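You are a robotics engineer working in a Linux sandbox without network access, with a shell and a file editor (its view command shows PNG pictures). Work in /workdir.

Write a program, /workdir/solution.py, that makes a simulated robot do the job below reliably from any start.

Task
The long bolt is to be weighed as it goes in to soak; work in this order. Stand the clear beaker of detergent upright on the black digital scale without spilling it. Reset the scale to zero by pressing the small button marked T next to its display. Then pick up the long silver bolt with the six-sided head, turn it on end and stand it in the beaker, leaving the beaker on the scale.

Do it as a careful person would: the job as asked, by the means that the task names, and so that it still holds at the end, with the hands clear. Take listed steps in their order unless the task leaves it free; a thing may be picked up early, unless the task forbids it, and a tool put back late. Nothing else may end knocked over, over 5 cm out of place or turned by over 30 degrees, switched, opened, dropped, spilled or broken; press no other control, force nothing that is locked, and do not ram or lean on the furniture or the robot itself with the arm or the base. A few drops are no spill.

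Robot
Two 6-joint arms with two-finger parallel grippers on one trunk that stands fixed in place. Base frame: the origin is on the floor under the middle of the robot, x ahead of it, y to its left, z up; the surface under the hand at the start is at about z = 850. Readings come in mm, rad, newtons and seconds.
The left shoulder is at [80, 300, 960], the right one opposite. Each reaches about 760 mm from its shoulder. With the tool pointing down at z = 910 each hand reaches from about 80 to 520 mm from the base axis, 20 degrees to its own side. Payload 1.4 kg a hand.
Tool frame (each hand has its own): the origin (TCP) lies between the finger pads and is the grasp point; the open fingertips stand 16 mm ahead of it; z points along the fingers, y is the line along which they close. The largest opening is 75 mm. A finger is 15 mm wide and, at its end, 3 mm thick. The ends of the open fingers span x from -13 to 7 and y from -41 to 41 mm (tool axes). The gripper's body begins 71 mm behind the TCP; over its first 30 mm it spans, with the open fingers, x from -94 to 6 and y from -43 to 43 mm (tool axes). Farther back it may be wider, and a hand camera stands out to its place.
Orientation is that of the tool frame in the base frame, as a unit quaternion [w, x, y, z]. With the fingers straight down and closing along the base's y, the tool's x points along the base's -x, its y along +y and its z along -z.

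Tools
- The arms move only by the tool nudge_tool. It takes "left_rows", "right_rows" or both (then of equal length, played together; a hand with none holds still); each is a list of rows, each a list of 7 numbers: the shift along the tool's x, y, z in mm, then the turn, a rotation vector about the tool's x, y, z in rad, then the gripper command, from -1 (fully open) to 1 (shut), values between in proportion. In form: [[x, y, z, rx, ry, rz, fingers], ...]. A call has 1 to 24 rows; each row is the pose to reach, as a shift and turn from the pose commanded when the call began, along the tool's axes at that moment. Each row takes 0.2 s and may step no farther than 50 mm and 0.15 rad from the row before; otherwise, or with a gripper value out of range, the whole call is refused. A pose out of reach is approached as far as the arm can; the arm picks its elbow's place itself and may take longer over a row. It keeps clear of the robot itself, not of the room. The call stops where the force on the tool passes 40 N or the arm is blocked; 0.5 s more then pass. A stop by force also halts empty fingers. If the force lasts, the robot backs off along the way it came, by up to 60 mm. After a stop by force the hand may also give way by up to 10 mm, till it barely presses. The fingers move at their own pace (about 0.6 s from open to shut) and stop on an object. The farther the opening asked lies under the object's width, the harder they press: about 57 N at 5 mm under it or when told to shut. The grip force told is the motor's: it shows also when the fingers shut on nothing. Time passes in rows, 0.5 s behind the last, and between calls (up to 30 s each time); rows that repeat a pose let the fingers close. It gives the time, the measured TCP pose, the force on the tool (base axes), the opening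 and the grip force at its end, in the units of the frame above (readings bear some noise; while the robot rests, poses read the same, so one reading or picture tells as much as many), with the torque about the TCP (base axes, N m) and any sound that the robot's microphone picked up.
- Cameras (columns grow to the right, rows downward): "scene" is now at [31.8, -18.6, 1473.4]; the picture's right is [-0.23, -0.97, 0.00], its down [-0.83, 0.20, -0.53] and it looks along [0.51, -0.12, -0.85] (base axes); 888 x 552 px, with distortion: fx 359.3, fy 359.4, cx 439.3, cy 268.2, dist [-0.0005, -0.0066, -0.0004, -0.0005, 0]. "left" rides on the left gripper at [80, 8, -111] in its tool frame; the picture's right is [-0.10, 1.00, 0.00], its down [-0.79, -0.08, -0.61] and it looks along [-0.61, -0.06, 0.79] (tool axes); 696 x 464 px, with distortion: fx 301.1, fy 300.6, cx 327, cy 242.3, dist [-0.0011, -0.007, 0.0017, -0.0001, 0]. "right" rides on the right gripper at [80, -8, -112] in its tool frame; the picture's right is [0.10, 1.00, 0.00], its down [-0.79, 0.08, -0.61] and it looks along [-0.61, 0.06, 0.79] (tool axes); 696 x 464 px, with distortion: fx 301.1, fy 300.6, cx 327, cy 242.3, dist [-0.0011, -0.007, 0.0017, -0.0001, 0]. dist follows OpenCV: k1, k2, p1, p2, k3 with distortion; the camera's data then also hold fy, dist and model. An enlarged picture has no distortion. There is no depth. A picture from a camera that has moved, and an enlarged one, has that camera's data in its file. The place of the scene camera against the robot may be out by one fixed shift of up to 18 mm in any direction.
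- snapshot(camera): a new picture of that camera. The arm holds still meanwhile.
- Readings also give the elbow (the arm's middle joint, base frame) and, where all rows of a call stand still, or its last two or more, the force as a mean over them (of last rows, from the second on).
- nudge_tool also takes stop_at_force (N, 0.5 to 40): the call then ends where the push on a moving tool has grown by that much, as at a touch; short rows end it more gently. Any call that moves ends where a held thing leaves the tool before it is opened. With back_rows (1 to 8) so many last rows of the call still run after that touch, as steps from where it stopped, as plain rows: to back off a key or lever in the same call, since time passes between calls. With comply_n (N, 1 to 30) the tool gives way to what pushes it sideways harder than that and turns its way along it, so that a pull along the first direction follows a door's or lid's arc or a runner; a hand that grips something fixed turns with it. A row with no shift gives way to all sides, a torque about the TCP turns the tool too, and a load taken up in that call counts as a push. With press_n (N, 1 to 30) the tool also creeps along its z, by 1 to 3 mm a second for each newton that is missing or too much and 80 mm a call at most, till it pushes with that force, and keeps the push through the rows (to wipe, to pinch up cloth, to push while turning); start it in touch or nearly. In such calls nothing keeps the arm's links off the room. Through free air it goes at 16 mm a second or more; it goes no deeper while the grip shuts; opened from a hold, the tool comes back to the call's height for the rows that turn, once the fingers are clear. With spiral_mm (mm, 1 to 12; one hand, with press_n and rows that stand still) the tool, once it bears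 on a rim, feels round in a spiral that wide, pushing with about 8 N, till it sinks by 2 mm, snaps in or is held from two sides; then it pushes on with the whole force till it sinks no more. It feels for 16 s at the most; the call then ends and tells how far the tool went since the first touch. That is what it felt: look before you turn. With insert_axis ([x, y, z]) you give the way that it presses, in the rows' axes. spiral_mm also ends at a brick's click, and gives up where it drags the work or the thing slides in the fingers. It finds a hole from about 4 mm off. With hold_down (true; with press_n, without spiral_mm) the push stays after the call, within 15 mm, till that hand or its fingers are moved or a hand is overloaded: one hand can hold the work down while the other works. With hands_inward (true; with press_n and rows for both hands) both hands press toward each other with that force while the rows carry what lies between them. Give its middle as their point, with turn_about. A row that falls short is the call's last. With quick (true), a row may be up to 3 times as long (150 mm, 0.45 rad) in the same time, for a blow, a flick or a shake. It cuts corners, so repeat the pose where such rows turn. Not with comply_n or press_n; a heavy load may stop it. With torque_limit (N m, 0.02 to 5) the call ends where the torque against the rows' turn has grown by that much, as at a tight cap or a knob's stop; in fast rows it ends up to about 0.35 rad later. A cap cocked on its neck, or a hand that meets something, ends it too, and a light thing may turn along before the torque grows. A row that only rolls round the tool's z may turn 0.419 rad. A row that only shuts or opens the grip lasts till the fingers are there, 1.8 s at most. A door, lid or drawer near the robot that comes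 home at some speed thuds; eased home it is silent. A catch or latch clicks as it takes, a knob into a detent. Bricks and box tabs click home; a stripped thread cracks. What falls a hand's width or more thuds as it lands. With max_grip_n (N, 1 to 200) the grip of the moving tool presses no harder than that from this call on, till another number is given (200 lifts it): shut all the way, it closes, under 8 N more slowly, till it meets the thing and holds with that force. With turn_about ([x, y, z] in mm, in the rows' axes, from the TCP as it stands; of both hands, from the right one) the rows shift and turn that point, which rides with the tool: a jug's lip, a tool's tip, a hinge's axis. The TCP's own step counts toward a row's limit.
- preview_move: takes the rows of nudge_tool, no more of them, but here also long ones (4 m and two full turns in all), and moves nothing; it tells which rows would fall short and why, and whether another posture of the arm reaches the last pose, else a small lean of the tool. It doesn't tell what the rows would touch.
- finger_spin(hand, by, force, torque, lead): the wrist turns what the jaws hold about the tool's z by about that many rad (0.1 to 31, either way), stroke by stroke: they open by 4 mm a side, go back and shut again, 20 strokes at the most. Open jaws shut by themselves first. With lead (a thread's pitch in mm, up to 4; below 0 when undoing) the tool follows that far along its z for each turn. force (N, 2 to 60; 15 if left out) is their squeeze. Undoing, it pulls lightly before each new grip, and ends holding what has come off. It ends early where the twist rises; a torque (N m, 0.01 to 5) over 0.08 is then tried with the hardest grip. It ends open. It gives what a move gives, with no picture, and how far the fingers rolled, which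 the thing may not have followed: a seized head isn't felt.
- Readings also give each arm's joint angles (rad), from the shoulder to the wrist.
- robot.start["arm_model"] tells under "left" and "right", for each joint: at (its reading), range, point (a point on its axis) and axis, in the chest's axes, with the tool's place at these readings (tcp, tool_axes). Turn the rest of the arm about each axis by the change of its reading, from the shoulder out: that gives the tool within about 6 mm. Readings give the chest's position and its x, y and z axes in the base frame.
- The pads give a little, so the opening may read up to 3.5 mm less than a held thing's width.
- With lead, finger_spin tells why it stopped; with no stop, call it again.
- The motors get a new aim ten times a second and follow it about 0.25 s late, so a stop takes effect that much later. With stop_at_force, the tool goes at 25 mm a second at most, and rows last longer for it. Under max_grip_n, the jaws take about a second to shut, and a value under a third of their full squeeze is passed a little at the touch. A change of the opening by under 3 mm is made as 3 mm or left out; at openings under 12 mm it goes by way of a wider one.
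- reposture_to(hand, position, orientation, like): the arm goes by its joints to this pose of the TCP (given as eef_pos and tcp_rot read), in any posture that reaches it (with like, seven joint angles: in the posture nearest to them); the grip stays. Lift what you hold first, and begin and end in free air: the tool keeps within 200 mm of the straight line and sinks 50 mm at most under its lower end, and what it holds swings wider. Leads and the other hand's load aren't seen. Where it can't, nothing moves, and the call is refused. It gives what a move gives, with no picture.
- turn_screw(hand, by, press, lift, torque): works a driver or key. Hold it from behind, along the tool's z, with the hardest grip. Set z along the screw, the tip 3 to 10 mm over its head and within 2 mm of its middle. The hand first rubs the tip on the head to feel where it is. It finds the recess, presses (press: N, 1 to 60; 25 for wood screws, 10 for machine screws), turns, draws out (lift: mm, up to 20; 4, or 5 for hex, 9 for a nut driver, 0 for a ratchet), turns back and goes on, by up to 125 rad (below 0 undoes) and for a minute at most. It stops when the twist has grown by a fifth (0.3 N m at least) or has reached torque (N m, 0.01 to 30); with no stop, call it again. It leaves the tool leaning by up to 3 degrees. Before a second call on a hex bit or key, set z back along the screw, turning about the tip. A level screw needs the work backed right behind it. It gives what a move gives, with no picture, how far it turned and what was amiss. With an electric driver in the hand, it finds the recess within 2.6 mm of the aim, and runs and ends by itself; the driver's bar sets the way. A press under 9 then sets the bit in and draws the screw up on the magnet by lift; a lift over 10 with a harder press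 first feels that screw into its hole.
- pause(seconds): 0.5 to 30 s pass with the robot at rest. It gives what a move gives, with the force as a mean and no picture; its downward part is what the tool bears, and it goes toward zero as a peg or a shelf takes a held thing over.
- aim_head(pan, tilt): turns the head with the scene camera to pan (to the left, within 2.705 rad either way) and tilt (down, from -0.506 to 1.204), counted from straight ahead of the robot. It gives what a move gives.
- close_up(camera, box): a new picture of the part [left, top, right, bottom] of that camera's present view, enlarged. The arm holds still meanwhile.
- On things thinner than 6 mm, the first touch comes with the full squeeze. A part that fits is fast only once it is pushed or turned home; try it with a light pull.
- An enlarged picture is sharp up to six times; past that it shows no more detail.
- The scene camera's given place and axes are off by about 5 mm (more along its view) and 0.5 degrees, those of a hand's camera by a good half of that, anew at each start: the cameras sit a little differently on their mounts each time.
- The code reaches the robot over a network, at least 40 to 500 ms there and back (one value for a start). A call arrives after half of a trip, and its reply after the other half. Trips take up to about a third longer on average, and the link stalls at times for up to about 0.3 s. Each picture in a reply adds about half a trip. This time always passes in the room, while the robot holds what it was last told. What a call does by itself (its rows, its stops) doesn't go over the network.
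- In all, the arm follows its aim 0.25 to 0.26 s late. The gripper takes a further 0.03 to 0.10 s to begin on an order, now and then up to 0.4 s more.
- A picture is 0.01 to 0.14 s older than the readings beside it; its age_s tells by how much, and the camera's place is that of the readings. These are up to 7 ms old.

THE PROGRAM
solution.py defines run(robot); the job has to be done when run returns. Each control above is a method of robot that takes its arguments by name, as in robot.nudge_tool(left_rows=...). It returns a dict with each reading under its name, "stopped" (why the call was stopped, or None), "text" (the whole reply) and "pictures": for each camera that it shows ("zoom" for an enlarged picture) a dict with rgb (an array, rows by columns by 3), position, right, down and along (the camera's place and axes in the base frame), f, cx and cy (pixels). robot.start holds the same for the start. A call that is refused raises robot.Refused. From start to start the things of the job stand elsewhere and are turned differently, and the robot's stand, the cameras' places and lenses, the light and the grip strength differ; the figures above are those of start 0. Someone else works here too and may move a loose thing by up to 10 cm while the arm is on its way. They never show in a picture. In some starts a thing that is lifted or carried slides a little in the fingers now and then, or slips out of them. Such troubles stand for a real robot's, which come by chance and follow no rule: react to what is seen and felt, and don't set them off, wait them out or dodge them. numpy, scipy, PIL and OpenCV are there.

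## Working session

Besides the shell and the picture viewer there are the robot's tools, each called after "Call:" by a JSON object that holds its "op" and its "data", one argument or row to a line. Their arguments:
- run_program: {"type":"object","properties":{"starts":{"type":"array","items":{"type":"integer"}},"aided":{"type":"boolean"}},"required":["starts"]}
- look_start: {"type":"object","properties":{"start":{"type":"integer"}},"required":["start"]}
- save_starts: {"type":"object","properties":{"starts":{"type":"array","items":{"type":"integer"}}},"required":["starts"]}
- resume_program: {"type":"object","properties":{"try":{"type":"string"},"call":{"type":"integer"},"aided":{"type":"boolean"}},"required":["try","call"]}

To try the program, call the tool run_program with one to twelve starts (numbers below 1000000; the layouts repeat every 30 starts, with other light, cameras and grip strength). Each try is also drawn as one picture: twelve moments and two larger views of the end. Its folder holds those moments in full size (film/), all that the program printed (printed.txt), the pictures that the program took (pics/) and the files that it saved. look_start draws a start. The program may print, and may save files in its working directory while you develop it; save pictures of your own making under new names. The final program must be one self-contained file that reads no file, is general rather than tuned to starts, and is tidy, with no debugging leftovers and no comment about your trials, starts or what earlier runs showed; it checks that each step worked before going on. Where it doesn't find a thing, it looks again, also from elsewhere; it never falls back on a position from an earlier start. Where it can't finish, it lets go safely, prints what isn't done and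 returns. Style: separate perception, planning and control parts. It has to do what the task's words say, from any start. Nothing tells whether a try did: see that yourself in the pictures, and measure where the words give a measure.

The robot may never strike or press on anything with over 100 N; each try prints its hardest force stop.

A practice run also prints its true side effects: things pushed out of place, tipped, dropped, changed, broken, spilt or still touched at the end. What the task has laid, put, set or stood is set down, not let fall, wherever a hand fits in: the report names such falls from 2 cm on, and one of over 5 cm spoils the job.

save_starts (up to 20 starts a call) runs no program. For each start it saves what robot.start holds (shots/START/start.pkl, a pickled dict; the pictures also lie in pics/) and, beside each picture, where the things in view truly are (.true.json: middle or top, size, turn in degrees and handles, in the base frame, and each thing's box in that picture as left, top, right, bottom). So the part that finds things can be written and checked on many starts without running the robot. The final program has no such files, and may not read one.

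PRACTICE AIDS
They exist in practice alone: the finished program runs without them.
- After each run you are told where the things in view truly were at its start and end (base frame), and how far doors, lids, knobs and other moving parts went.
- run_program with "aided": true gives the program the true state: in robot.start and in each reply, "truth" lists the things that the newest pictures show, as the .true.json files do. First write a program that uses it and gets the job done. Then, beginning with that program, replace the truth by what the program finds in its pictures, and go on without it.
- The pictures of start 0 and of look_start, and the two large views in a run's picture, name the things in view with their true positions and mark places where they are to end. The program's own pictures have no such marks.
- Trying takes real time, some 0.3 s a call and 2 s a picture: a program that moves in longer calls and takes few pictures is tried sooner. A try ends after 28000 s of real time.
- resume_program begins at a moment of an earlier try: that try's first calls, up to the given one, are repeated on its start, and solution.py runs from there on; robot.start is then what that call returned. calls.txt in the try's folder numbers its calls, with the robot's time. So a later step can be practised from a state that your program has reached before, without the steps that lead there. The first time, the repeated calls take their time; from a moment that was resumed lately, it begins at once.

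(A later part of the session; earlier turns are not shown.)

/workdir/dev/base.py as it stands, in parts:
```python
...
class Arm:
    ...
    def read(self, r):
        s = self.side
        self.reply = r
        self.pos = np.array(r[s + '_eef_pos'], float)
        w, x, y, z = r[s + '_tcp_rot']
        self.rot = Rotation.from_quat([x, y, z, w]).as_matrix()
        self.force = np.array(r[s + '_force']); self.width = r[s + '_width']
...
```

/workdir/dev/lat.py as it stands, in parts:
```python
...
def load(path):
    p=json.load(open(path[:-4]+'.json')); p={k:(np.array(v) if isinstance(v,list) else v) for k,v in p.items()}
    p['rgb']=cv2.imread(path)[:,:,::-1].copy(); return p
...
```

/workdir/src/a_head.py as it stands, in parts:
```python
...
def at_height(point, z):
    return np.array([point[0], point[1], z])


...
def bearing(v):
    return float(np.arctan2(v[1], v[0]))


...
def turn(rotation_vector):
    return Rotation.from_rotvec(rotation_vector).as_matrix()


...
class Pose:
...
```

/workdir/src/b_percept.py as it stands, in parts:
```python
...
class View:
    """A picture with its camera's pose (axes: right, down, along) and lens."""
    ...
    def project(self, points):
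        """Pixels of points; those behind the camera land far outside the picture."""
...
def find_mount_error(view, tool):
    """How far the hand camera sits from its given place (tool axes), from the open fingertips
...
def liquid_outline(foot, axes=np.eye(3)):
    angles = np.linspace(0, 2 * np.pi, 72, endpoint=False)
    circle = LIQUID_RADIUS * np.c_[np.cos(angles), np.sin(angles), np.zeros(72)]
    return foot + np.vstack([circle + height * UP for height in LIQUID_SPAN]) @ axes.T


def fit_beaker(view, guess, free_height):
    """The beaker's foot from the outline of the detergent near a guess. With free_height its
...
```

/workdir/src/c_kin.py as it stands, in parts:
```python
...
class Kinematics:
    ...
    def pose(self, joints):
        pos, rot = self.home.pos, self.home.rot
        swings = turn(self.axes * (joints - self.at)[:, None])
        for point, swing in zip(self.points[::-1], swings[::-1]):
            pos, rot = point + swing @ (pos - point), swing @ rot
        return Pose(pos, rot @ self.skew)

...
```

```bash
cd /workdir; cat src/b_percept.py
```

```text
# ---------------------------------------------------------------------------------------------
# Perception
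# ---------------------------------------------------------------------------------------------

@dataclass
class View:
    """A picture with its camera's pose (axes: right, down, along) and lens."""
    rgb: np.ndarray
    pose: Pose
    focal: np.ndarray
    centre: np.ndarray
    dist: np.ndarray

    @staticmethod
    def of(picture):
        axes = np.array([picture['right'], picture['down'], picture['along']], float).T
        return View(np.asarray(picture['rgb'], np.float32),
                    Pose(np.array(picture['position'], float), turn(rotvec(axes))),
                    np.array([picture['f'], picture.get('fy', picture['f'])]),
                    np.array([picture['cx'], picture['cy']]),
                    np.array(picture.get('dist', np.zeros(5)), float))

    @property
    def size(self):
        return np.array(self.rgb.shape[1::-1])

    def project(self, points):
        """Pixels of points; those behind the camera land far outside the picture."""
        local = self.pose.to_local(points)
        depth = local[..., 2:]
        xy = np.where(depth > 1.0, local[..., :2] / np.maximum(depth, 1.0), 9.0)
        r2 = np.minimum((xy ** 2).sum(-1, keepdims=True), 3.0)
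        k1, k2, p1, p2 = self.dist[:4]
        skew = np.array([p2, p1])
        xy = xy * (1 + k1 * r2 + k2 * r2 ** 2 + 2 * (xy @ skew)[..., None]) + r2 * skew
        return xy * self.focal + self.centre

    def rays(self, pixels):
        plain = (np.reshape(pixels, (-1, 1, 2)) - self.centre) / self.focal
        xy = cv2.undistortPoints(plain, np.eye(3), self.dist).reshape(-1, 2)
        return np.c_[xy, np.ones(len(xy))] @ self.pose.rot.T

    def on_level(self, pixels, z):
        rays = self.rays(pixels)
        return self.pose.pos + rays * ((z - self.pose.pos[2]) / rays[:, 2:])

    def shows(self, pixels):
        return np.all((pixels >= 1) & (pixels <= self.size - 2), axis=-1)

    def rescaled(self, point, factor):
        """The point on the same line of sight, factor times as far away."""
        return self.pose.pos + factor * (point - self.pose.pos)


class Patch:
    """A view resampled on a flat rectangle: rows run along one axis, columns along the other."""

    def __init__(self, view, middle, half, step, axes=np.eye(3)[:2]):
        self.middle, self.step, self.axes = np.asarray(middle, float), step, np.asarray(axes)
        self.half = np.round(np.broadcast_to(half, 2) / step).astype(int)
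        cells = np.moveaxis(np.indices(2 * self.half + 1), 0, -1)
        pixels = view.project(self.point(cells)).astype(np.float32)
        self.seen = view.shows(pixels)
        rgb = view.rgb
        shrink = norm(np.diff(view.project(self.point([self.half, self.half + 1])), axis=0))
        if 2.5 < shrink < 20:
            rgb = cv2.GaussianBlur(rgb, (0, 0), shrink / 4)
        self.rgb = cv2.remap(rgb, pixels, None, cv2.INTER_LINEAR, borderMode=cv2.BORDER_REPLICATE)
        self.grey = self.rgb.mean(2)

    @staticmethod
    def of_work_area(view, z, step):
        x0, x1, y0, y1 = WORK_AREA
        return Patch(view, [(x0 + x1) / 2, (y0 + y1) / 2, z], [(x1 - x0) / 2, (y1 - y0) / 2], step)

    def point(self, cells):
        return self.middle + ((np.asarray(cells) - self.half) * self.step) @ self.axes


def disc(radius):
    rows, columns = np.ogrid[-int(radius):int(radius) + 1, -int(radius):int(radius) + 1]
    return (rows ** 2 + columns ** 2 <= radius ** 2).astype(np.uint8)


def blobs(mask, smallest):
    """The cells (row, column) of each connected part of a mask with enough of them."""
    labels, _ = ndimage.label(mask, np.ones((3, 3)))
    found = []
    for number, box in enumerate(ndimage.find_objects(labels), 1):
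        cells = np.argwhere(labels[box] == number)
        if len(cells) >= smallest:
            found.append(cells + [box[0].start, box[1].start])
    return found


# --- Calibration: the mat's studs tell how a camera really lies, the fingers how it is mounted.

def find_studs(view, middle, half):
    """Pixels of the middles of the studs round a place on the mat."""
    patch = Patch(view, at_height(middle, BENCH), half, 0.8)
    shade = cv2.GaussianBlur(np.log(patch.grey + 10), (0, 0), 0.8)
    edge = cv2.Sobel(shade, cv2.CV_32F, 0, 1) + 1j * cv2.Sobel(shade, cv2.CV_32F, 1, 0)
    strength = np.abs(edge) + 1e-6
    cap = np.percentile(strength[patch.seen], 85) if patch.seen.any() else 0.0
    edge = (edge / strength) ** 2 * np.minimum(strength, cap) * patch.seen
    rows, columns = np.mgrid[-18:19, -18:19]
    offset = rows + 1j * columns
    ring = np.exp(-(np.abs(offset) - STUD_RADIUS / patch.step) ** 2 / 4.5 + 2j * np.angle(offset))
    score = sum(cv2.filter2D(part(edge).astype(np.float32), -1, part(ring))
                for part in (np.real, np.imag))
    peaks = (score == cv2.dilate(score, disc(10))) & (score > 0.4 * score.max())
    cells = np.argwhere(peaks & ndimage.binary_erosion(patch.seen, iterations=10)).astype(float)
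    for axis, step in enumerate(np.eye(2)):
        before, here, after = (score[tuple((cells + k * step).round().astype(int).T)]
                               for k in (-1, 0, 1))
        cells[:, axis] += np.clip((before - after) / (2 * (before + after) - 4 * here - 1e-6),
                                  -0.49, 0.49)
    return view.project(patch.point(cells))


def grid_phase(places, mat_heading):
    """Mean phasor of places against the stud grid, per grid axis; its size is 1 on a true grid."""
    along = places @ turn([0, 0, mat_heading])[:, :2]
    return np.exp(2j * np.pi * along / STUD_PITCH).mean(-2)


def find_mat_heading(view, middle):
    studs = find_studs(view, middle, 110)
    if len(studs) < 20:
        return None
    places = view.on_level(studs, BENCH)
    return max(np.radians(np.arange(-45, 45, 0.1)),
               key=lambda angle: np.abs(grid_phase(places, angle)).sum())


def level_camera(view, middle, half, mat_heading, tilt, rise):
    """The turn and the rise of the camera (up to about tilt and rise) that square the stud grid."""
    studs = find_studs(view, middle, half)
    if len(studs) < 25:
        return None
    rays = view.rays(studs)

    def places(change):
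        turned = rays @ turn(change[:3]).T
        return turned * ((BENCH - view.pose.pos[2] - change[3]) / turned[:, 2:])

    tilts = np.linspace(-tilt, tilt, 9)
    change = np.array(max(itertools.product(tilts, tilts, tilts, np.linspace(-rise, rise, 7)),
                          key=lambda c: np.abs(grid_phase(places(c), mat_heading)).sum()))
    change = np.r_[change, np.angle(grid_phase(places(change), mat_heading)) / (2 * np.pi)]

    def misfit(c):
        steps = places(c) @ turn([0, 0, mat_heading])[:, :2] / STUD_PITCH - c[4:]
        return (steps - np.round(steps)) * STUD_PITCH

    for softness in (2.5, 0.7):
        change = least_squares(lambda c: misfit(c).ravel(), change, loss='cauchy', f_scale=softness,
                               x_scale=[0.01, 0.01, 0.01, 2, 0.05, 0.05]).x
    agree = np.linalg.norm(misfit(change), axis=1) < 1.5
    if agree.sum() < max(25, 0.6 * len(studs)) or abs(change[3]) > 1.5 * rise:
        return None
    return turn(change[:3]), float(change[3])


def find_mount_error(view, tool):
    """How far the hand camera sits from its given place (tool axes), from the open fingertips
    seen dark against a bright background."""
    grey = cv2.GaussianBlur(view.rgb.mean(2), (0, 0), 1.0)
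    dark = grey < 0.55 * np.median(grey[:len(grey) // 3])
    grain = view.focal[0] / 150.0
    lines, sides = [], []
    for apex in (FINGER_APEX, FINGER_APEX * [1, -1, 1]):
        expected = view.project(tool.to_base(apex))
        window = np.abs(np.moveaxis(np.indices(dark.shape), 0, -1) - expected[::-1]).max(-1)
        fingers = blobs(dark & (window < 14 * grain), 15 * grain ** 2)
        if len(fingers) != 1:
            return None
        top = fingers[0][:, 0].min()
        column = fingers[0][fingers[0][:, 0] <= top + 0.6 * grain, 1].mean()
        ray = unit(view.rays([column, top])[0] @ tool.rot)
        across = np.eye(3) - np.outer(ray, ray)
        lines.append(across)
        sides.append(across @ (apex - tool.to_local(view.pose.pos)))
    error = np.linalg.lstsq(np.vstack(lines), np.concatenate(sides), rcond=None)[0]
    return error if norm(error) < 12 else None


# --- The beaker is found by its blue detergent. Its place is the middle of its foot.

def blueness(rgb):
    logs = np.log(rgb + 12)
    return logs[..., 2] - (logs[..., 0] + logs[..., 1]) / 2


def search_beaker(view):
    """Roughly where the line of sight through the detergent meets the bench."""
    patch = Patch.of_work_area(view, BENCH + np.mean(LIQUID_SPAN), 2.0)
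    blue = blueness(patch.rgb)
    blue = np.clip(blue - np.median(blue[patch.seen]), 0, 0.35) * patch.seen
    core, around = (cv2.filter2D(blue, -1, disc(r) / disc(r).sum()) for r in (14, 32))
    score = core - around
    cell = np.unravel_index(score.argmax(), score.shape)
    return at_height(patch.point(cell), BENCH) if score[cell] > 0.09 else None


def liquid_outline(foot, axes=np.eye(3)):
    angles = np.linspace(0, 2 * np.pi, 72, endpoint=False)
    circle = LIQUID_RADIUS * np.c_[np.cos(angles), np.sin(angles), np.zeros(72)]
    return foot + np.vstack([circle + height * UP for height in LIQUID_SPAN]) @ axes.T


def fit_beaker(view, guess, free_height):
    """The beaker's foot from the outline of the detergent near a guess. With free_height its
    distance comes from its apparent size, else it is taken to stand as high as the guess."""
    outline = view.project(liquid_outline(guess))
    low, high = outline.min(0), outline.max(0)
    width = high[0] - low[0]
    corner = np.clip(low - 0.6 * width, 0, view.size).astype(int)
    end = np.clip(high + 0.6 * width, 0, view.size).astype(int)
    if np.any(end - corner < 20):
        return None
    crop = cv2.GaussianBlur(view.rgb[corner[1]:end[1], corner[0]:end[0]], (0, 0), width / 150)
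    blue = blueness(crop)
    blue -= np.median(blue)
    area = cv2.contourArea(cv2.convexHull(outline.astype(np.float32)))
    directions = np.array([heading(a)[:2] for a in np.linspace(0, 2 * np.pi, 48, endpoint=False)])

    def clean(mask):
        mask = cv2.morphologyEx(mask.astype(np.uint8), cv2.MORPH_CLOSE, disc(width / 40 + 1))
        return cv2.morphologyEx(mask, cv2.MORPH_OPEN, disc(width / 30 + 1))

    fits = []
    for core in blobs(clean(blue > 0.13), 0.25 * area):
        near = np.zeros(blue.shape, np.uint8)
        near[tuple(core.T)] = 1
        near = cv2.dilate(near, disc(width / 25 + 1)) > 0
        cells = np.argwhere(clean(near & (blue > 0.45 * np.median(blue[tuple(core.T)]))))
        if len(cells) < 0.25 * area:
            continue
        extent = ((cells[:, ::-1] + corner) @ directions.T).max(0) + 0.5

        def misfit(shift):
            foot = guess + shift * [1, 1, free_height]
            reach = (view.project(liquid_outline(foot)) @ directions.T).max(0)
            return (reach - extent) * 2 * LIQUID_RADIUS / width

        fit = least_squares(misfit, np.zeros(3))
        fit = least_squares(misfit, fit.x, loss='soft_l1', f_scale=0.5)
        if np.percentile(np.abs(fit.fun), 80) < 3.0:
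            fits.append((fit.cost, tuple(guess + fit.x * [1, 1, free_height])))
    return np.array(min(fits)[1]) if fits else None


# --- The scale is found by its bright display and the T beside it.

@dataclass
class Scale:
    display: np.ndarray
    button: np.ndarray      # middle of its top
    right: np.ndarray       # along the display, toward the button

    @property
    def back(self):
        return np.cross(self.right, -UP)

    @property
    def pan(self):
        return self.display + PAN_BEHIND * self.back

    def on_pan(self, point):
        """Depth and width coordinates of a point from the middle of the pan."""
        return np.array([self.back, self.right]) @ (point - self.pan)


def display_outlines(patch):
    """Middle, long axis and length of each bright rectangle that is shaped like the display."""
    grey = cv2.GaussianBlur(patch.grey, (0, 0), 0.6)
    ground = np.median(grey[patch.seen])
    brightest = cv2.dilate(grey, np.ones((int(16 / patch.step),) * 2))
    bright = (grey > (ground + brightest) / 2) & (brightest > 1.5 * ground) & patch.seen
    for cells in blobs(bright, 0.4 * DISPLAY_SIZE.prod() / patch.step ** 2):
        middle, sides, angle = cv2.minAreaRect(cells.astype(np.float32))
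        sides = (np.array(sides) + 0.5) * patch.step
        angle = np.radians(angle) + (np.pi / 2 if sides[1] > sides[0] else 0)
        filled = len(cells) * patch.step ** 2 / sides.prod()
        if np.all(np.abs(np.sort(sides)[::-1] / DISPLAY_SIZE - 1) < 0.25) and filled > 0.55:
            yield patch.point(middle), heading(angle)[:2] @ patch.axes, sides.max()


def find_t_mark(view, expected, right):
    """The middle of the white T on the dark button near an expected place."""
    patch = Patch(view, expected, 14, 0.2, [np.cross(UP, right), right])
    grey = cv2.GaussianBlur(patch.grey, (0, 0), 1.0)
    ground, top = np.median(grey), grey.max()
    if top < 1.4 * ground:
        return None
    for cells in sorted(blobs(grey > (ground + top) / 2, 150), key=len, reverse=True):
        low, high = cells.min(0), cells.max(0)
        span = (high - low) * patch.step
        if np.all((span > 4) & (span < 12)) and patch.seen[tuple(cells.T)].all():
            return patch.point((low + high) / 2)
    return None


def find_scale(view, near=None, free_height=False):
    """The scale anywhere in the work area, or the one whose display lies near a given point."""
    if near is None:
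        patch = Patch.of_work_area(view, BENCH + SCALE_HEIGHT, 0.8)
    else:
        patch = Patch(view, near, 90, 0.3)
    if patch.seen.mean() < 0.05:
        return None
    for display, axis, _ in display_outlines(patch):
        for right in (axis, -axis):
            button = find_t_mark(view, display + BUTTON_ASIDE * right + BUTTON_RISE * UP, right)
            if button is None:
                continue
            apart = level(button - display)
            factor = BUTTON_ASIDE / norm(apart) if free_height else 1.0
            return Scale(view.rescaled(display, factor), view.rescaled(button, factor), right)
    return None


def reads_zero(view, scale):
    """Whether the display shows just a 0 before its unit; None if it cannot be read."""
    patch = Patch(view, scale.display, DISPLAY_SIZE[::-1] / 2 - 1.2, 0.15,
                  [-scale.back, scale.right])
    paper, ink = np.percentile(patch.grey, [70, 1])
    written = patch.grey < (paper + ink) / 2
    glyphs = sorted(blobs(written, 8 / patch.step ** 2), key=lambda cells: cells[:, 1].mean())
    if len(glyphs) < 2 or ink > 0.7 * paper or not patch.seen.all():
        return None
    digit = np.zeros(written.shape, bool)
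    digit[tuple(glyphs[0].T)] = True
    holes = blobs(ndimage.binary_fill_holes(digit) & ~digit, 20)
    return bool(len(glyphs) == 2 and len(holes) == 1
                and np.ptp(holes[0][:, 0]) > 0.5 * np.ptp(glyphs[0][:, 0]))


# --- The bolt is found as a bright bar of its own width and length.

@dataclass
class Bolt:
    head: np.ndarray        # the two ends of its axis
    tip: np.ndarray

    @property
    def middle(self):
        return (self.head + self.tip) / 2

    @property
    def axis(self):
        return unit(self.tip - self.head)


def search_bolts(patch, count=6):
    """Middles and directions of the most bolt-like bars in a patch, best first."""
    shade = np.log(patch.grey + 10)
    shade = cv2.morphologyEx(shade, cv2.MORPH_TOPHAT, disc(9 / patch.step))
    shade = np.minimum(cv2.morphologyEx(shade, cv2.MORPH_OPEN, disc(1.6 / patch.step)), 0.6)
    shade = (shade * patch.seen).astype(np.float32)
    size = int(0.7 * BOLT_LENGTH / patch.step)
    cells = np.moveaxis(np.mgrid[-size:size + 1, -size:size + 1], 0, -1) * patch.step
    best, best_angle = np.zeros(shade.shape), np.zeros(shade.shape)
    for angle in np.arange(0, np.pi, np.pi / 60):
        along = np.abs(cells @ heading(angle)[:2])
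        across = np.abs(cells @ heading(angle + np.pi / 2)[:2])
        bar = (along < BOLT_LENGTH / 2) & (across < BOLT_RADIUS - 1)
        sides = (along < BOLT_LENGTH / 2) & (across > 7) & (across < 14)
        beyond = (along > BOLT_LENGTH / 2 + 3) & (along < BOLT_LENGTH / 2 + 20) & (across < 4)
        kernel = bar / bar.sum() - sides / sides.sum() - 0.5 * beyond / beyond.sum()
        score = cv2.filter2D(shade, -1, kernel, borderType=cv2.BORDER_CONSTANT)
        best_angle[score > best] = angle
        best = np.maximum(best, score)
    peaks = np.argwhere((best == ndimage.maximum_filter(best, int(50 / patch.step))) & (best > 0.15))
    peaks = sorted(map(tuple, peaks), key=lambda cell: -best[cell])[:count]
    return [(patch.point(cell), heading(best_angle[cell])[:2] @ patch.axes) for cell in peaks]


def fit_bolt(view, middle, axis, normal=UP):
    """The ends of a bolt that lies about there, in the plane through middle with that normal."""
    step = 0.3
    for _ in range(2):
        patch = Patch(view, middle, [BOLT_LENGTH / 2 + 30, 18], step, [axis, np.cross(normal, axis)])
        shade = np.log(cv2.GaussianBlur(patch.grey, (0, 0), 1.0) + 10)
        shade -= np.median(shade, axis=1, keepdims=True)
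        rows = np.arange(-40, 41, 5) / step + patch.half[0]
        bar = cv2.blur(np.minimum(shade, 0.5), (int(2 * BOLT_RADIUS / step), int(5 / step)))
        columns = bar[rows.astype(int)].argmax(1)
        line = least_squares(lambda c: np.polyval(c, rows - patch.half[0]) - columns,
                             [0.0, np.median(columns)], loss='cauchy', f_scale=3.0).x
        middle = patch.point([patch.half[0], line[1]])
        axis = unit(np.array([1.0, line[0]]) @ patch.axes)
    across = np.abs(np.arange(shade.shape[1]) - line[1]) * step
    core = shade[:, across < BOLT_RADIUS - 1].mean(1)
    flank = shade[:, (across > BOLT_RADIUS + 0.3) & (across < BOLT_RADIUS + 2)].mean(1)
    glow = np.median(core[rows.astype(int)])
    if glow < 0.2:
        return None
    total = np.cumsum(np.minimum(core, 0.6 * glow) - 0.22 * glow)
    first = int(total[:patch.half[0]].argmin())
    last = int(total[patch.half[0]:].argmax()) + patch.half[0]
    if abs((last - first) * step - BOLT_LENGTH) > 9 or not patch.seen[[first, last]].all():
        return None
    ends = [patch.point([row, line[1]]) for row in (first, last)]
    head = int(5 / step)
    if flank[last - head:last].mean() > flank[first:first + head].mean():
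        ends.reverse()
    return Bolt(*ends)
```

```bash
cd /workdir; cat src/c_kin.py src/e_arm.py; cat dev/x3.py dev/hook.py
```

```text
# ---------------------------------------------------------------------------------------------
# Planning
# ---------------------------------------------------------------------------------------------

class Kinematics:
    """Joint angles of one arm: base yaw, shoulder, elbow, wrist pitch, wrist yaw, roll.

    Poses here are those the tool really has: skew is its turn against the pose that is read."""

    STRAIGHTEST_ELBOW = 0.17

    def __init__(self, model, chest):
        used = [0, 1, 3, 4, 5, 6]
        self.points = np.array(model['point'])[used] + chest
        self.axes = np.array([unit(model['axis'][joint]) for joint in used])
        self.at = np.array(model['at'])[used]
        self.limits = np.array(model['range'])[used]
        self.home = Pose(np.array(model['tcp']) + chest, turn(rotvec(np.array(model['tool_axes']).T)))
        self.skew = np.eye(3)
        base, shoulder, elbow, wrist, swivel, roll = self.points
        centre = roll + self.axes[5] * ((swivel - roll) @ self.axes[5])
        self.foot = at_height(base, shoulder[2])
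        self.lengths = [norm(b - a) for a, b in itertools.pairwise(
            [self.foot, shoulder, elbow, wrist, centre])]
        self.centre = self.home.to_local(centre)
        angles, axes = self._solve(self.home)
        self.signs = np.sign((axes * self.axes).sum(1))
        self.zeros = self.at - self.signs * angles
        self.limits[2, 0] = self.zeros[2] + self.STRAIGHTEST_ELBOW

    def _solve(self, pose):
        crank, upper, fore, link = self.lengths
        centre = pose.to_base(self.centre) - self.foot
        yaw = bearing(centre)
        out, side = heading(yaw), heading(yaw + np.pi / 2)
        across, along = pose.rot[:, 0], pose.rot[:, 2]
        dip = np.arctan2(-along[2], along @ out)
        neck = np.cos(dip) * out - np.sin(dip) * UP
        hinge = -np.sin(dip) * out - np.cos(dip) * UP
        span = centre - link * neck - crank * out
        cosine = (span @ span - upper ** 2 - fore ** 2) / (2 * upper * fore)
        if abs(cosine) >= 1:
            return None, None
        bend = np.arccos(cosine)
        shoulder = (np.arctan2(-span[2], span @ out)
                    - np.arctan2(fore * np.sin(bend), upper + fore * cosine))
        swing = np.arctan2(-along @ side, along @ neck)
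        roll = np.arctan2(-pose.rot[:, 1] @ hinge, across @ hinge)
        return (np.array([yaw, shoulder, bend, wrap(dip - shoulder - bend), swing, roll]),
                np.array([UP, side, side, side, hinge, along]))

    def joints(self, pose):
        angles, _ = self._solve(Pose(pose.pos, pose.rot @ self.skew.T))
        return None if angles is None else self.zeros + self.signs * angles

    def pose(self, joints):
        pos, rot = self.home.pos, self.home.rot
        swings = turn(self.axes * (joints - self.at)[:, None])
        for point, swing in zip(self.points[::-1], swings[::-1]):
            pos, rot = point + swing @ (pos - point), swing @ rot
        return Pose(pos, rot @ self.skew)

    def slack(self, *poses):
        """The least angle that any joint has left at these poses; below 0 if out of reach."""
        least = np.inf
        for pose in poses:
            joints = self.joints(pose)
            if joints is None:
                return -1.0
            least = min(least, (joints - self.limits[:, 0]).min(), (self.limits[:, 1] - joints).min())
        return least

    def azimuth(self, point):
        return bearing(point - self.foot)


def lowest(pose, load=()):
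    """Height of the lowest point of the hand and of what it holds (points in the tool frame)."""
    return pose.to_base(np.vstack([FINGER_CORNERS, CAMERA_CORNERS, *load]))[:, 2].min()


def straight_path(start, goal, step, swing=0.1):
    """Poses along a straight line, at most step and swing apart, easing in and out."""
    rows = max(norm(goal.pos - start.pos) / step, norm(rotvec(goal.rot @ start.rot.T)) / swing)
    paces = np.ones(max(int(np.ceil(rows)), 1))
    if len(paces) > 1:
        paces = np.r_[0.5, paces, 0.5]
    return [start.toward(goal, share) for share in np.cumsum(paces) / paces.sum()]


def arched_path(kin, start, goal, floor, step, load=()):
    """Poses of a move by the joints that rises above floor first and comes down only at its end."""
    def raised(joints):
        joints = joints.copy()
        while lowest(kin.pose(joints), load) < floor and joints[1] > kin.limits[1, 0] + 0.1:
            joints[1] -= 0.02
        return joints

    first, last = kin.joints(start), kin.joints(goal)
    corners = [first, *map(raised, np.linspace(raised(first), raised(last), 9)), last]
    dense = [kin.pose(joints) for a, b in itertools.pairwise(corners)
             for joints in np.linspace(a, b, 21)[1:]]
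    gaps = [max(norm(b.pos - a.pos) / step, norm(rotvec(b.rot @ a.rot.T)) / 0.11) + 1e-9
            for a, b in itertools.pairwise([start, *dense])]
    progress = np.cumsum(gaps)
    paces = np.r_[0.5, np.ones(int(progress[-1]) + 1), 0.5]
    marks = np.cumsum(paces) / paces.sum() * progress[-1]
    return [dense[min(index, len(dense) - 1)] for index in np.searchsorted(progress, marks)]


# ---------------------------------------------------------------------------------------------
# Control
# ---------------------------------------------------------------------------------------------

class Trouble(Exception):
    """A step did not go as planned; the job looks again and carries on from what it sees."""


def zoom_box(view, points):
    """The part of a view, in its own proportions and at most six times smaller, round points."""
    pixels = np.clip(view.project(np.asarray(points)), 0, view.size)
    low, high = pixels.min(0), pixels.max(0)
    extent = view.size * np.clip(((high - low) / view.size).max(), 1 / 6, 1)
    corner = np.clip((low + high - extent) / 2, 0, view.size - extent)
    return [int(value) for value in (*corner, *(corner + extent))]


def square(middle, half):
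    return middle + np.array([[1, 1, 0], [1, -1, 0], [-1, 1, 0], [-1, -1, 0]]) * half


class Arm:
    """One arm with its hand camera. Its joints are soft, so it is steered by its readings."""

    def __init__(self, robot, side):
        self.robot, self.side = robot, side
        self.outward = 1 if side == 'left' else -1
        self.kin = Kinematics(robot.start['arm_model'][side], np.array(robot.start['chest position']))
        self.opening = FULL_OPENING
        self.mount_error = np.zeros(3)
        self.offset = np.zeros(3)       # where this arm finds a thing, less where the head sees it
        self._read(robot.start)
        self.lens = View.of(robot.start['pictures'][side])
        self.mount = Pose(self.reading.to_local(self.lens.pose.pos),
                          self.reading.rot.T @ self.lens.pose.rot)

    def _read(self, reply):
        w, x, y, z = reply[self.side + '_tcp_rot']
        self.reading = Pose(np.array(reply[self.side + '_eef_pos'], float),
                            Rotation.from_quat([x, y, z, w]).as_matrix())
        self.width = reply[self.side + '_width']

    @property
    def pose(self):
        return Pose(self.reading.pos, self.reading.rot @ self.kin.skew)

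    def follow(self, path, **options):
        """Move the aim as a path leads on from the present pose."""
        start = self.pose
        fingers = 1 - 2 * self.opening / FULL_OPENING
        for first in range(0, len(path), 14):
            axes = start.rot @ self.kin.skew.T
            leg = path[first:first + 14]
            rows = [[*map(float, (pose.pos - start.pos) @ axes),
                     *map(float, rotvec(pose.rot @ start.rot.T) @ axes), fingers] for pose in leg]
            reply = self.robot.nudge_tool(**{self.side + '_rows': rows}, **options)
            self._read(reply)
            if reply['stopped']:
                raise Trouble(f"the {self.side} arm was stopped: {reply['stopped']}")
            start = leg[-1]

    def shift(self, shift, step=15.0):
        self.follow(straight_path(self.pose, self.pose.shifted(shift), step))

    def move(self, goal, step=25.0, within=None):
        """Go straight to a pose; with within, correct until the readings are that close to it."""
        if self.kin.slack(goal) < -0.06:
            raise Trouble(f'a pose is out of reach of the {self.side} arm')
        self.follow(straight_path(self.pose, goal, step))
        if within:
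            self.settle(goal, within)

    def settle(self, goal, within):
        for _ in range(5):
            if norm(goal.pos - self.pose.pos) < within:
                break
            self.follow(straight_path(self.pose, goal, 10.0))

    def travel(self, goal, floor=BENCH + 135, step=40.0, load=()):
        """Go to a pose far off, over the top of everything on the bench."""
        if self.kin.slack(goal) < -0.06:
            raise Trouble(f'a pose is out of reach of the {self.side} arm')
        self.follow(arched_path(self.kin, self.pose, goal, floor, step, load))
        self.settle(goal, 6.0)

    def park(self):
        yaw = self.outward * 0.35
        goal = Pose(at_height(self.kin.foot + 340 * heading(yaw), BENCH + 300), attitude(yaw, 1.5))
        if norm(goal.pos - self.pose.pos) > 30:
            self.travel(goal)

    def grip(self, opening, force=200):
        self.opening = opening
        self.follow([self.pose] * 2, max_grip_n=force)

    def _placed(self, camera):
        """The pose that the hand camera really has when it is said to be at camera."""
        return Pose(self.pose.to_base(self.reading.to_local(camera.pos) + self.mount_error),
                    self.pose.rot @ self.reading.rot.T @ camera.rot)

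    def look(self, points=None):
        """A picture of the hand camera, enlarged round points if they are given."""
        if points is None:
            picture = self.robot.snapshot(camera=self.side)['pictures'][self.side]
        else:
            camera = Pose(self.reading.to_base(self.mount.pos), self.reading.rot @ self.mount.rot)
            box = zoom_box(replace(self.lens, pose=self._placed(camera)), points)
            picture = self.robot.close_up(camera=self.side, box=box)['pictures']['zoom']
        view = View.of(picture)
        return replace(view, pose=self._placed(view.pose))


class Head:
    """The scene camera."""

    def __init__(self, robot):
        self.robot = robot
        self.skew, self.rise = np.eye(3), 0.0
        self.aimed, self.lens = None, None

    def _placed(self, view):
        return replace(view, pose=Pose(view.pose.pos + self.rise * UP, view.pose.rot @ self.skew))

    def aim(self, pan, tilt):
        if self.aimed != (pan, tilt):
            self.robot.aim_head(pan=pan, tilt=tilt)
            self.aimed = (pan, tilt)
            self.lens = View.of(self.robot.snapshot(camera='scene')['pictures']['scene'])

    def look(self, points):
        box = zoom_box(self._placed(self.lens), points)
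        return self._placed(View.of(self.robot.close_up(camera='scene', box=box)['pictures']['zoom']))

def run(robot):
    T=dict(robot.truth); d=np.radians
    L,R=Arm(robot,'left'),Arm(robot,'right'); H=Head(robot); H.aim(0.,0.9)
    for a in (L,R):
        a.move(Pose(at_height(a.pose.pos,985),a.pose.rot))
        a.travel(Pose(np.array([450,a.outward*230,1000.]),attitude(-a.outward*0.18,d(20))))
        TAG[0]='mat'; v=a.look()
        lv=level_camera(v,v.pose.pos+110*heading(-a.outward*.18),170,0.,d(7),10)
        print('LEVEL',lv and (np.degrees(rotvec(lv[0])),lv[1]))
        if lv: a.kin.skew=a.reading.rot.T@lv[0]@a.reading.rot
        a.park()
        TAG[0]='tips'; v=a.look(a.pose.to_base([[5,55,30],[5,-55,30],[-15,55,0],[-15,-55,0]]))
        print('MOUNT',find_mount_error(v,a.pose))
    TAG[0]='over'; H.look([[250,430,850],[250,-430,850],[880,430,850],[880,-430,850]])
    C=at_height(T['cup of bath detergent']['centre'],850.); B=np.array(T['small digital scale tare button']['handles'][0]); M=np.array(T['long hex bolt']['centre'])
    TAG[0]='smat'; H.look(square(np.array([500,0,850.]),150))
    TAG[0]='scup'; H.look(square(C,80))
    TAG[0]='sscale'; H.look(square(B+[0,40,0],80))
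    TAG[0]='sbolt'; H.look(square(M,100))
    yaw=L.kin.azimuth(C); u=heading(yaw)
    L.travel(Pose(C-100*u+UP*135,attitude(yaw,d(40)))); TAG[0]='cupA'; L.look()
    L.move(Pose(C-60*u+UP*70,attitude(yaw,d(66))),within=2); TAG[0]='cupB'; L.look()
    L.shift(-30*u); L.park()
    yaw=R.kin.azimuth(B); R.opening=0.
    for th in range(30,70,5):
        g=Pose(B+UP*65,attitude(yaw,d(th)))
        if R.kin.slack(g)>0.15: break
    R.travel(g); TAG[0]='btnA'; R.look(square(B+[0,30,0],80))
    R.move(g.shifted(-35*UP),within=2); TAG[0]='btnB'; R.look(square(B+[0,30,0],60))
    R.opening=75.
    ax=heading(d(T['long hex bolt']['yaw'])); best=[]
    for s in (1,-1):
        for al in (-30,-15,0,14,30):
            rot=np.array([s*ax,np.cross(-UP,s*ax),-UP]).T@turn([0,d(al),0]); g=Pose(M-rot[:,2]*80,rot); best.append((R.kin.slack(g)>0.1,-abs(al-14),len(best),g))
    if max(best)[0]:
        R.travel(max(best)[3]); TAG[0]='bolt'; R.look()


# ---- development hooks
import pickle, time
np.set_printoptions(precision=1, suppress=True, linewidth=200)
class Spy:
    def __init__(self, robot):
        self._r = robot; self.start = robot.start; self.Refused = robot.Refused; self.truth = {}; self.n = 0; self.t = 0
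        self._take(robot.start)
    def _take(self, r):
        for t in r.get('truth') or []: self.truth[t['name']] = t
        self.t = r.get('time', self.t)
    def __getattr__(self, name):
        def call(**k):
            r = getattr(self._r, name)(**k); self._take(r); self.n += 1
            if name == 'nudge_tool':
                s = 'left' if 'left_rows' in k else 'right'
                extra = [l for l in r['text'].split('\n') if not l.startswith(('left', 'right', 'time', 'chest', 'head'))]
                print(f"   #{self.n} {r['time']} {s[0]} {len(k[s + '_rows'])}r", np.array(r[s + '_eef_pos']), 'F', np.array(r[s + '_force']), 'w', r[s + '_width'], r[s + '_grip_force'], r['stopped'] or '', extra or '')
            return r
        return call
SPY = None
def _dump(kind, v, arm=None):
    d = dict(kind=kind, rgb=v.rgb.astype(np.uint8), pos=v.pose.pos, rot=v.pose.rot, focal=v.focal, centre=v.centre, dist=v.dist, truth=dict(SPY.truth), tag=TAG[0])
    if arm: d.update(tcp=arm.pose.pos, tool=arm.pose.rot, offset=arm.offset)
    pickle.dump(d, open(f'v{SPY.n:03d}.pkl', 'wb'))
TAG = ['']
_al, _hl = Arm.look, Head.look
def _alook(self, *a, **k):
    v = _al(self, *a, **k); _dump(self.side, v, self); return v
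def _hlook(self, *a, **k):
    v = _hl(self, *a, **k); _dump('scene', v); return v
Arm.look, Head.look = _alook, _hlook
_run = run
def run(robot):
    global SPY
    SPY = Spy(robot); _run(SPY)
```

```bash
cd /workdir; cat dev/mont.py dev/tp.py; ls runs/006_start1 runs/006_start1/pics; cat runs/006_start1/printed.txt | cut -c1-200; nproc; free -g
```

```text
import cv2,numpy as np,sys
def mont(files,cols,out,scale=1):
    ims=[cv2.imread(f) for f in files]
    h=max(i.shape[0] for i in ims); w=max(i.shape[1] for i in ims)
    rows=(len(ims)+cols-1)//cols
    M=np.zeros((rows*h,cols*w,3),np.uint8)
    for k,i in enumerate(ims):
        r,c=divmod(k,cols); M[r*h:r*h+i.shape[0],c*w:c*w+i.shape[1]]=i
    if scale!=1: M=cv2.resize(M,None,fx=scale,fy=scale,interpolation=cv2.INTER_AREA)
    cv2.imwrite(out,M)
if __name__=='__main__':
    mont(sys.argv[4:],int(sys.argv[2]),sys.argv[1],float(sys.argv[3]))
import sys,json,pickle,time
exec(open('/workdir/src/a_head.py').read()+open('/workdir/src/b_percept.py').read())
from lat import load
def truth(s):
    return {x['name']:x for x in json.load(open(f'/workdir/shots/{s%30}/pics/000_scene.true.json'))['things']}
if __name__=='__main__':
  np.set_printoptions(precision=1,suppress=True)
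  for s in range(int(sys.argv[1]),int(sys.argv[2])):
    v=View.of(load(f'/workdir/shots/{s}/pics/000_scene.png')); T=truth(s); t0=time.time()
    mid=np.array([480,0,850.]); h=find_mat_heading(v,mid); lv=level_camera(v,mid,220,0.,np.radians(1.5),24)
    if lv: v.pose=Pose(v.pose.pos+UP*lv[1],lv[0]@v.pose.rot)
    t1=time.time()
    sc=find_scale(v); off=sc.button-T['small digital scale tare button']['handles'][0] if sc else np.zeros(3)
    b=search_beaker(v); b=fit_beaker(v,b,0) if b is not None else None
    c=search_bolts(Patch.of_work_area(v,855,1.5)); f=[fit_bolt(v,*x) for x in c]; g=[x for x in f if x]
    print(s,'h',h and round(np.degrees(h),1),'dz',lv and round(lv[1],1),'btn',sc and off,sc and round(norm(level(sc.button-sc.display)),1),sc and reads_zero(v,sc),'cup',None if b is None else (b-off-T['cup of bath detergent']['centre'])[:2],
      'bolt',len(c),[((x.middle-off-T['long hex bolt']['centre'])[:2],round(norm(x.head-x.tip)),round(np.degrees(wrap(bearing(x.axis)-np.radians(T['long hex bolt']['yaw']))))) for x in g],round(t1-t0,1),round(time.time()-t1,1))
runs/006_start1:
calls.txt
film
film.png
pics
printed.txt
solution.py
v006.pkl
v008.pkl
v012.pkl
v014.pkl
v015.pkl
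v016.pkl
v017.pkl
v018.pkl
v019.pkl
v021.pkl
v024.pkl
v030.pkl
v037.pkl
v039.pkl

runs/006_start1/pics:
000_left.json
000_left.png
000_right.json
000_right.png
000_scene.json
000_scene.png
002_scene.json
002_scene.png
006_left.json
006_left.png
009_zoom.json
009_zoom.png
014_right.json
014_right.png
017_zoom.json
017_zoom.png
018_zoom.json
018_zoom.png
019_zoom.json
019_zoom.png
020_zoom.json
020_zoom.png
021_zoom.json
021_zoom.png
022_zoom.json
022_zoom.png
024_left.json
024_left.png
028_left.json
028_left.png
036_zoom.json
036_zoom.png
044_zoom.json
044_zoom.png
046_right.json
046_right.png
   #3 3.1 l 6r [303.8 298.4 979.9] F [-3.4 -0.3 -3.5] w 75.0 0.0  
   #4 5.3 l 8r [ 448.4  232.5 1007. ] F [-8.8  1.9 -4.7] w 75.0 0.1  
   #5 6.2 l 1r [ 451.7  229.3 1002.3] F [-7.5  2.4 -3.4] w 75.0 0.0  
LEVEL (array([-0.9, -2. ,  1.1]), -0.3195768593216526)
   #7 10.0 l 14r [ 382.3  414.7 1148.1] F [ 3.3 -0.6  4.5] w 75.0 0.0  
MOUNT [-8.2 -1.5  4.4]
   #9 12.2 r 7r [ 397.  -300.2  981. ] F [ 1.9  0.  -1. ] w 75.0 0.0  
   #10 14.2 r 7r [ 450.8 -230.3 1006.6] F [4.5 0.  4. ] w 75.0 0.1  
   #11 15.0 r 1r [ 450.2 -230.2 1001.3] F [2.3 0.2 2. ] w 75.0 0.0  
LEVEL (array([-1.4,  0.6,  0.1]), 0.9904464209781598)
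   #13 18.8 r 14r [ 380.6 -413.6 1148.8] F [ 3.  -2.7  3.2] w 75.0 0.1  
MOUNT [-3.9  0.8  3.5]
   #20 22.6 l 11r [428.  245.5 986.5] F [-4.9  1.5 -1.9] w 75.0 0.1  
   #22 24.7 l 7r [468.8 236.  923. ] F [-1.8  0.3  3.1] w 75.0 0.0  
   #23 25.5 l 1r [467.9 237.1 919.7] F [-0.2  0.3  3.8] w 75.0 0.0  
   #25 27.3 l 5r [439.8 241.2 917.4] F [ 3.1  0.4 -1.1] w 75.0 0.1  
   #26 30.3 l 12r [ 380.6  416.4 1144.8] F [ 2.7 -1.7 -0.6] w 75.0 0.0  
   #27 33.7 r 14r [576.  -87.  991.2] F [4.8 2.2 1.4] w 0.0 34.9  
   #28 34.7 r 2r [576.2 -86.5 944.3] F [-12.8  -5.   -3.5] w 0.0 34.9  
   #29 35.5 r 1r [574.4 -86.2 936.2] F [-12.6  -5.   -3.2] w 0.0 34.7  
   #31 37.1 r 4r [572.7 -85.2 894.6] F [5.6 1.  1.5] w 0.0 34.8  
   #32 37.9 r 1r [572.7 -85.6 892.4] F [9.4 3.2 0.8] w 0.0 34.8  
   #33 38.7 r 1r [573.1 -85.9 897.9] F [ 4.4  1.6 -0.8] w 0.0 35.0  
   #34 39.5 r 1r [575.1 -84.5 903.6] F [6.5 1.7 1.3] w 0.0 34.5  
   #35 40.2 r 1r [573.6 -85.3 903.3] F [-3.  -2.4 -2.4] w 0.0 34.5  
   #36 41.0 r 1r [573.7 -85.1 903.3] F [-2.2 -1.2 -0.6] w 0.0 34.6  
   #38 44.2 r 12r [ 411.5 -201.4  939.5] F [-2.8 -0.7 -0.9] w 74.4 0.1  
2
               total        used        free      shared  buff/cache   available
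Mem:               3           0           3           0           0           3
Swap:              0           0           0
```

```bash
cd /workdir; cat > dev/vv.py <<'E'
import sys,glob,pickle,time,os
exec(''.join(open(f'/workdir/src/{n}.py').read() for n in ('a_head','b_percept')))
np.set_printoptions(precision=1,suppress=True,linewidth=200)
def ld(f):
    d=pickle.load(open(f,'rb'))
    v=View(d['rgb'].astype(np.float32),Pose(d['pos'],d['rot']),d['focal'],d['centre'],d['dist'])
    return v,d
def views(pat,*tags):
    for f in sorted(glob.glob(f'/workdir/runs/{pat}/v*.pkl')):
        v,d=ld(f)
        if not tags or d['tag'] in tags: yield f,v,d
def sheet(ims,cols,out,scale=1):
    h=max(i.shape[0] for i in ims); w=max(i.shape[1] for i in ims)
    M=np.zeros(((len(ims)+cols-1)//cols*h,cols*w,3),np.uint8)
    for k,i in enumerate(ims):
        if i.ndim==2: i=np.dstack([i]*3)
        r,c=divmod(k,cols); M[r*h:r*h+i.shape[0],c*w:c*w+i.shape[1]]=np.clip(i,0,255)
    if scale!=1: M=cv2.resize(M,None,fx=scale,fy=scale,interpolation=cv2.INTER_AREA)
    cv2.imwrite(out,M[...,::-1])
def dots(im,px,col=(255,0,0),r=1):
    for p in np.reshape(px,(-1,2)):
        if np.all(np.abs(p)<1e4): cv2.circle(im,tuple(int(round(x)) for x in p),r,col,-1)
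    return im
if __name__=='__main__':
    ims=[v.rgb for f,v,d in views(sys.argv[1],*sys.argv[4:])]
    sheet(ims,int(sys.argv[2]),'/workdir/view/m.png',float(sys.argv[3]))
E
python dev/vv.py '006*' 4 0.55 cupA cupB
```

```text
(no output)
```

View /workdir/view/m.png

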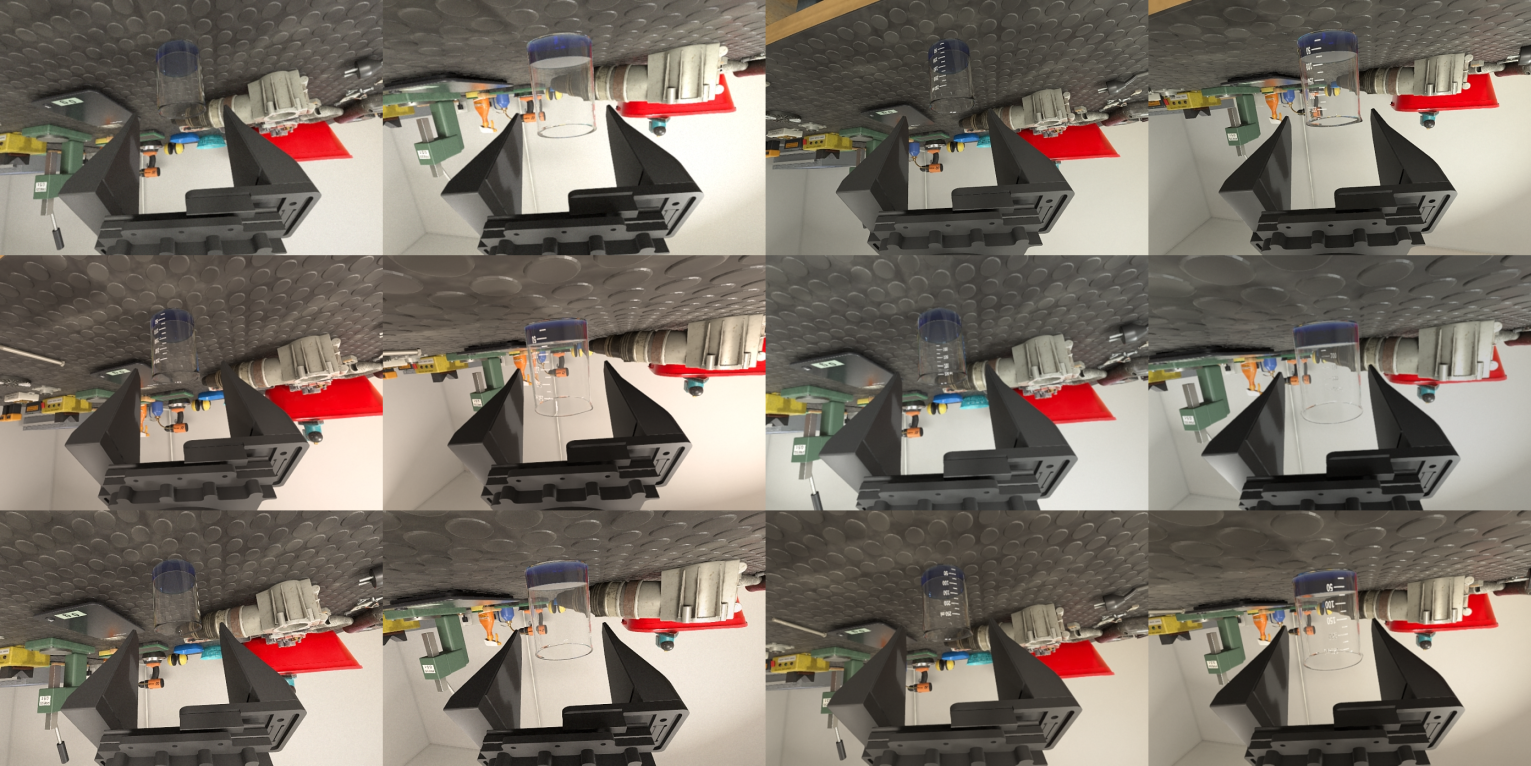

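```bash
cd /workdir; cat > dev/t_cup.py <<'E'
from vv import *
ims=[]
for run in sorted(glob.glob('/workdir/runs/006*')):
    pat=os.path.basename(run); me={}
    for f,v,d in views(pat,'tips'):
        me[d['kind']]=find_mount_error(v,Pose(d['tcp'],d['tool']))
    for f,v,d in views(pat,'scup','cupA','cupB'):
        C=at_height(d['truth']['cup of bath detergent']['centre'],850.)
        if d['kind']!='scene': v.pose=Pose(v.pose.pos+d['tool']@me[d['kind']],v.pose.rot)
        out=[]
        for fh in (0,1):
            b=fit_beaker(v,C,fh); out.append(None if b is None else (b-C)@(turn([0,0,bearing(d['tool'][:,2])]) if d['kind']!='scene' else np.eye(3)))
        print(pat,d['tag'],*out)
        im=v.rgb.astype(np.uint8).copy()
        if b is not None:
            px=v.project(liquid_outline(b)); c=px.mean(0); w=np.ptp(px[:,0])*0.8
            M=np.array([[150/w,0,150-c[0]*150/w],[0,150/w,150-c[1]*150/w]])
            im=cv2.warpAffine(im,M,(300,300)); dots(im,px@M[:,:2].T+M[:,2],r=0)
        else: im=cv2.resize(im,(300,300))
        ims.append(im*1.3)
sheet(ims,6,'/workdir/view/m.png')
E
cd dev; python t_cup.py
```

```text
006_start1 scup [-1.8  8.9  0. ] [-4.2  7.7  3.2]
006_start1 cupA [-1.8 -0.5  0. ] [ 0.8 -0.7 -2.1]
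006_start1 cupB None None
006_start13 scup [ 7.9 -4.4  0. ] [ 5.  -5.6  3.9]
006_start13 cupA None [  4.8   0.4 -11.4]
006_start13 cupB None None
006_start19 scup [-4.4 -5.1  0. ] [-5.1 -5.4  1. ]
006_start19 cupA None [ 2.4 -8.4 13.7]
006_start19 cupB None [11.2 -8.  14.9]
006_start2 scup [21.2  6.3  0. ] [11.2  1.8 12.8]
006_start2 cupA None [ 2.6 -3.4 16.5]
006_start2 cupB None [ 6.5 -1.5 15.9]
006_start21 scup [27.9  6.7  0. ] [11.2  1.  18.5]
006_start21 cupA [ 7.1 -2.1  0. ] [ 2.6 -1.9  3.5]
006_start21 cupB [12.  -3.2  0. ] [10.2 -2.9  0.6]
006_start7 scup [3.9 5.8 0. ] [ 16.6  12.5 -19.5]
006_start7 cupA [16.4 -5.4  0. ] [ 8.3 -4.8  6.4]
006_start7 cupB None [ 7.6 -4.  11.5]
```

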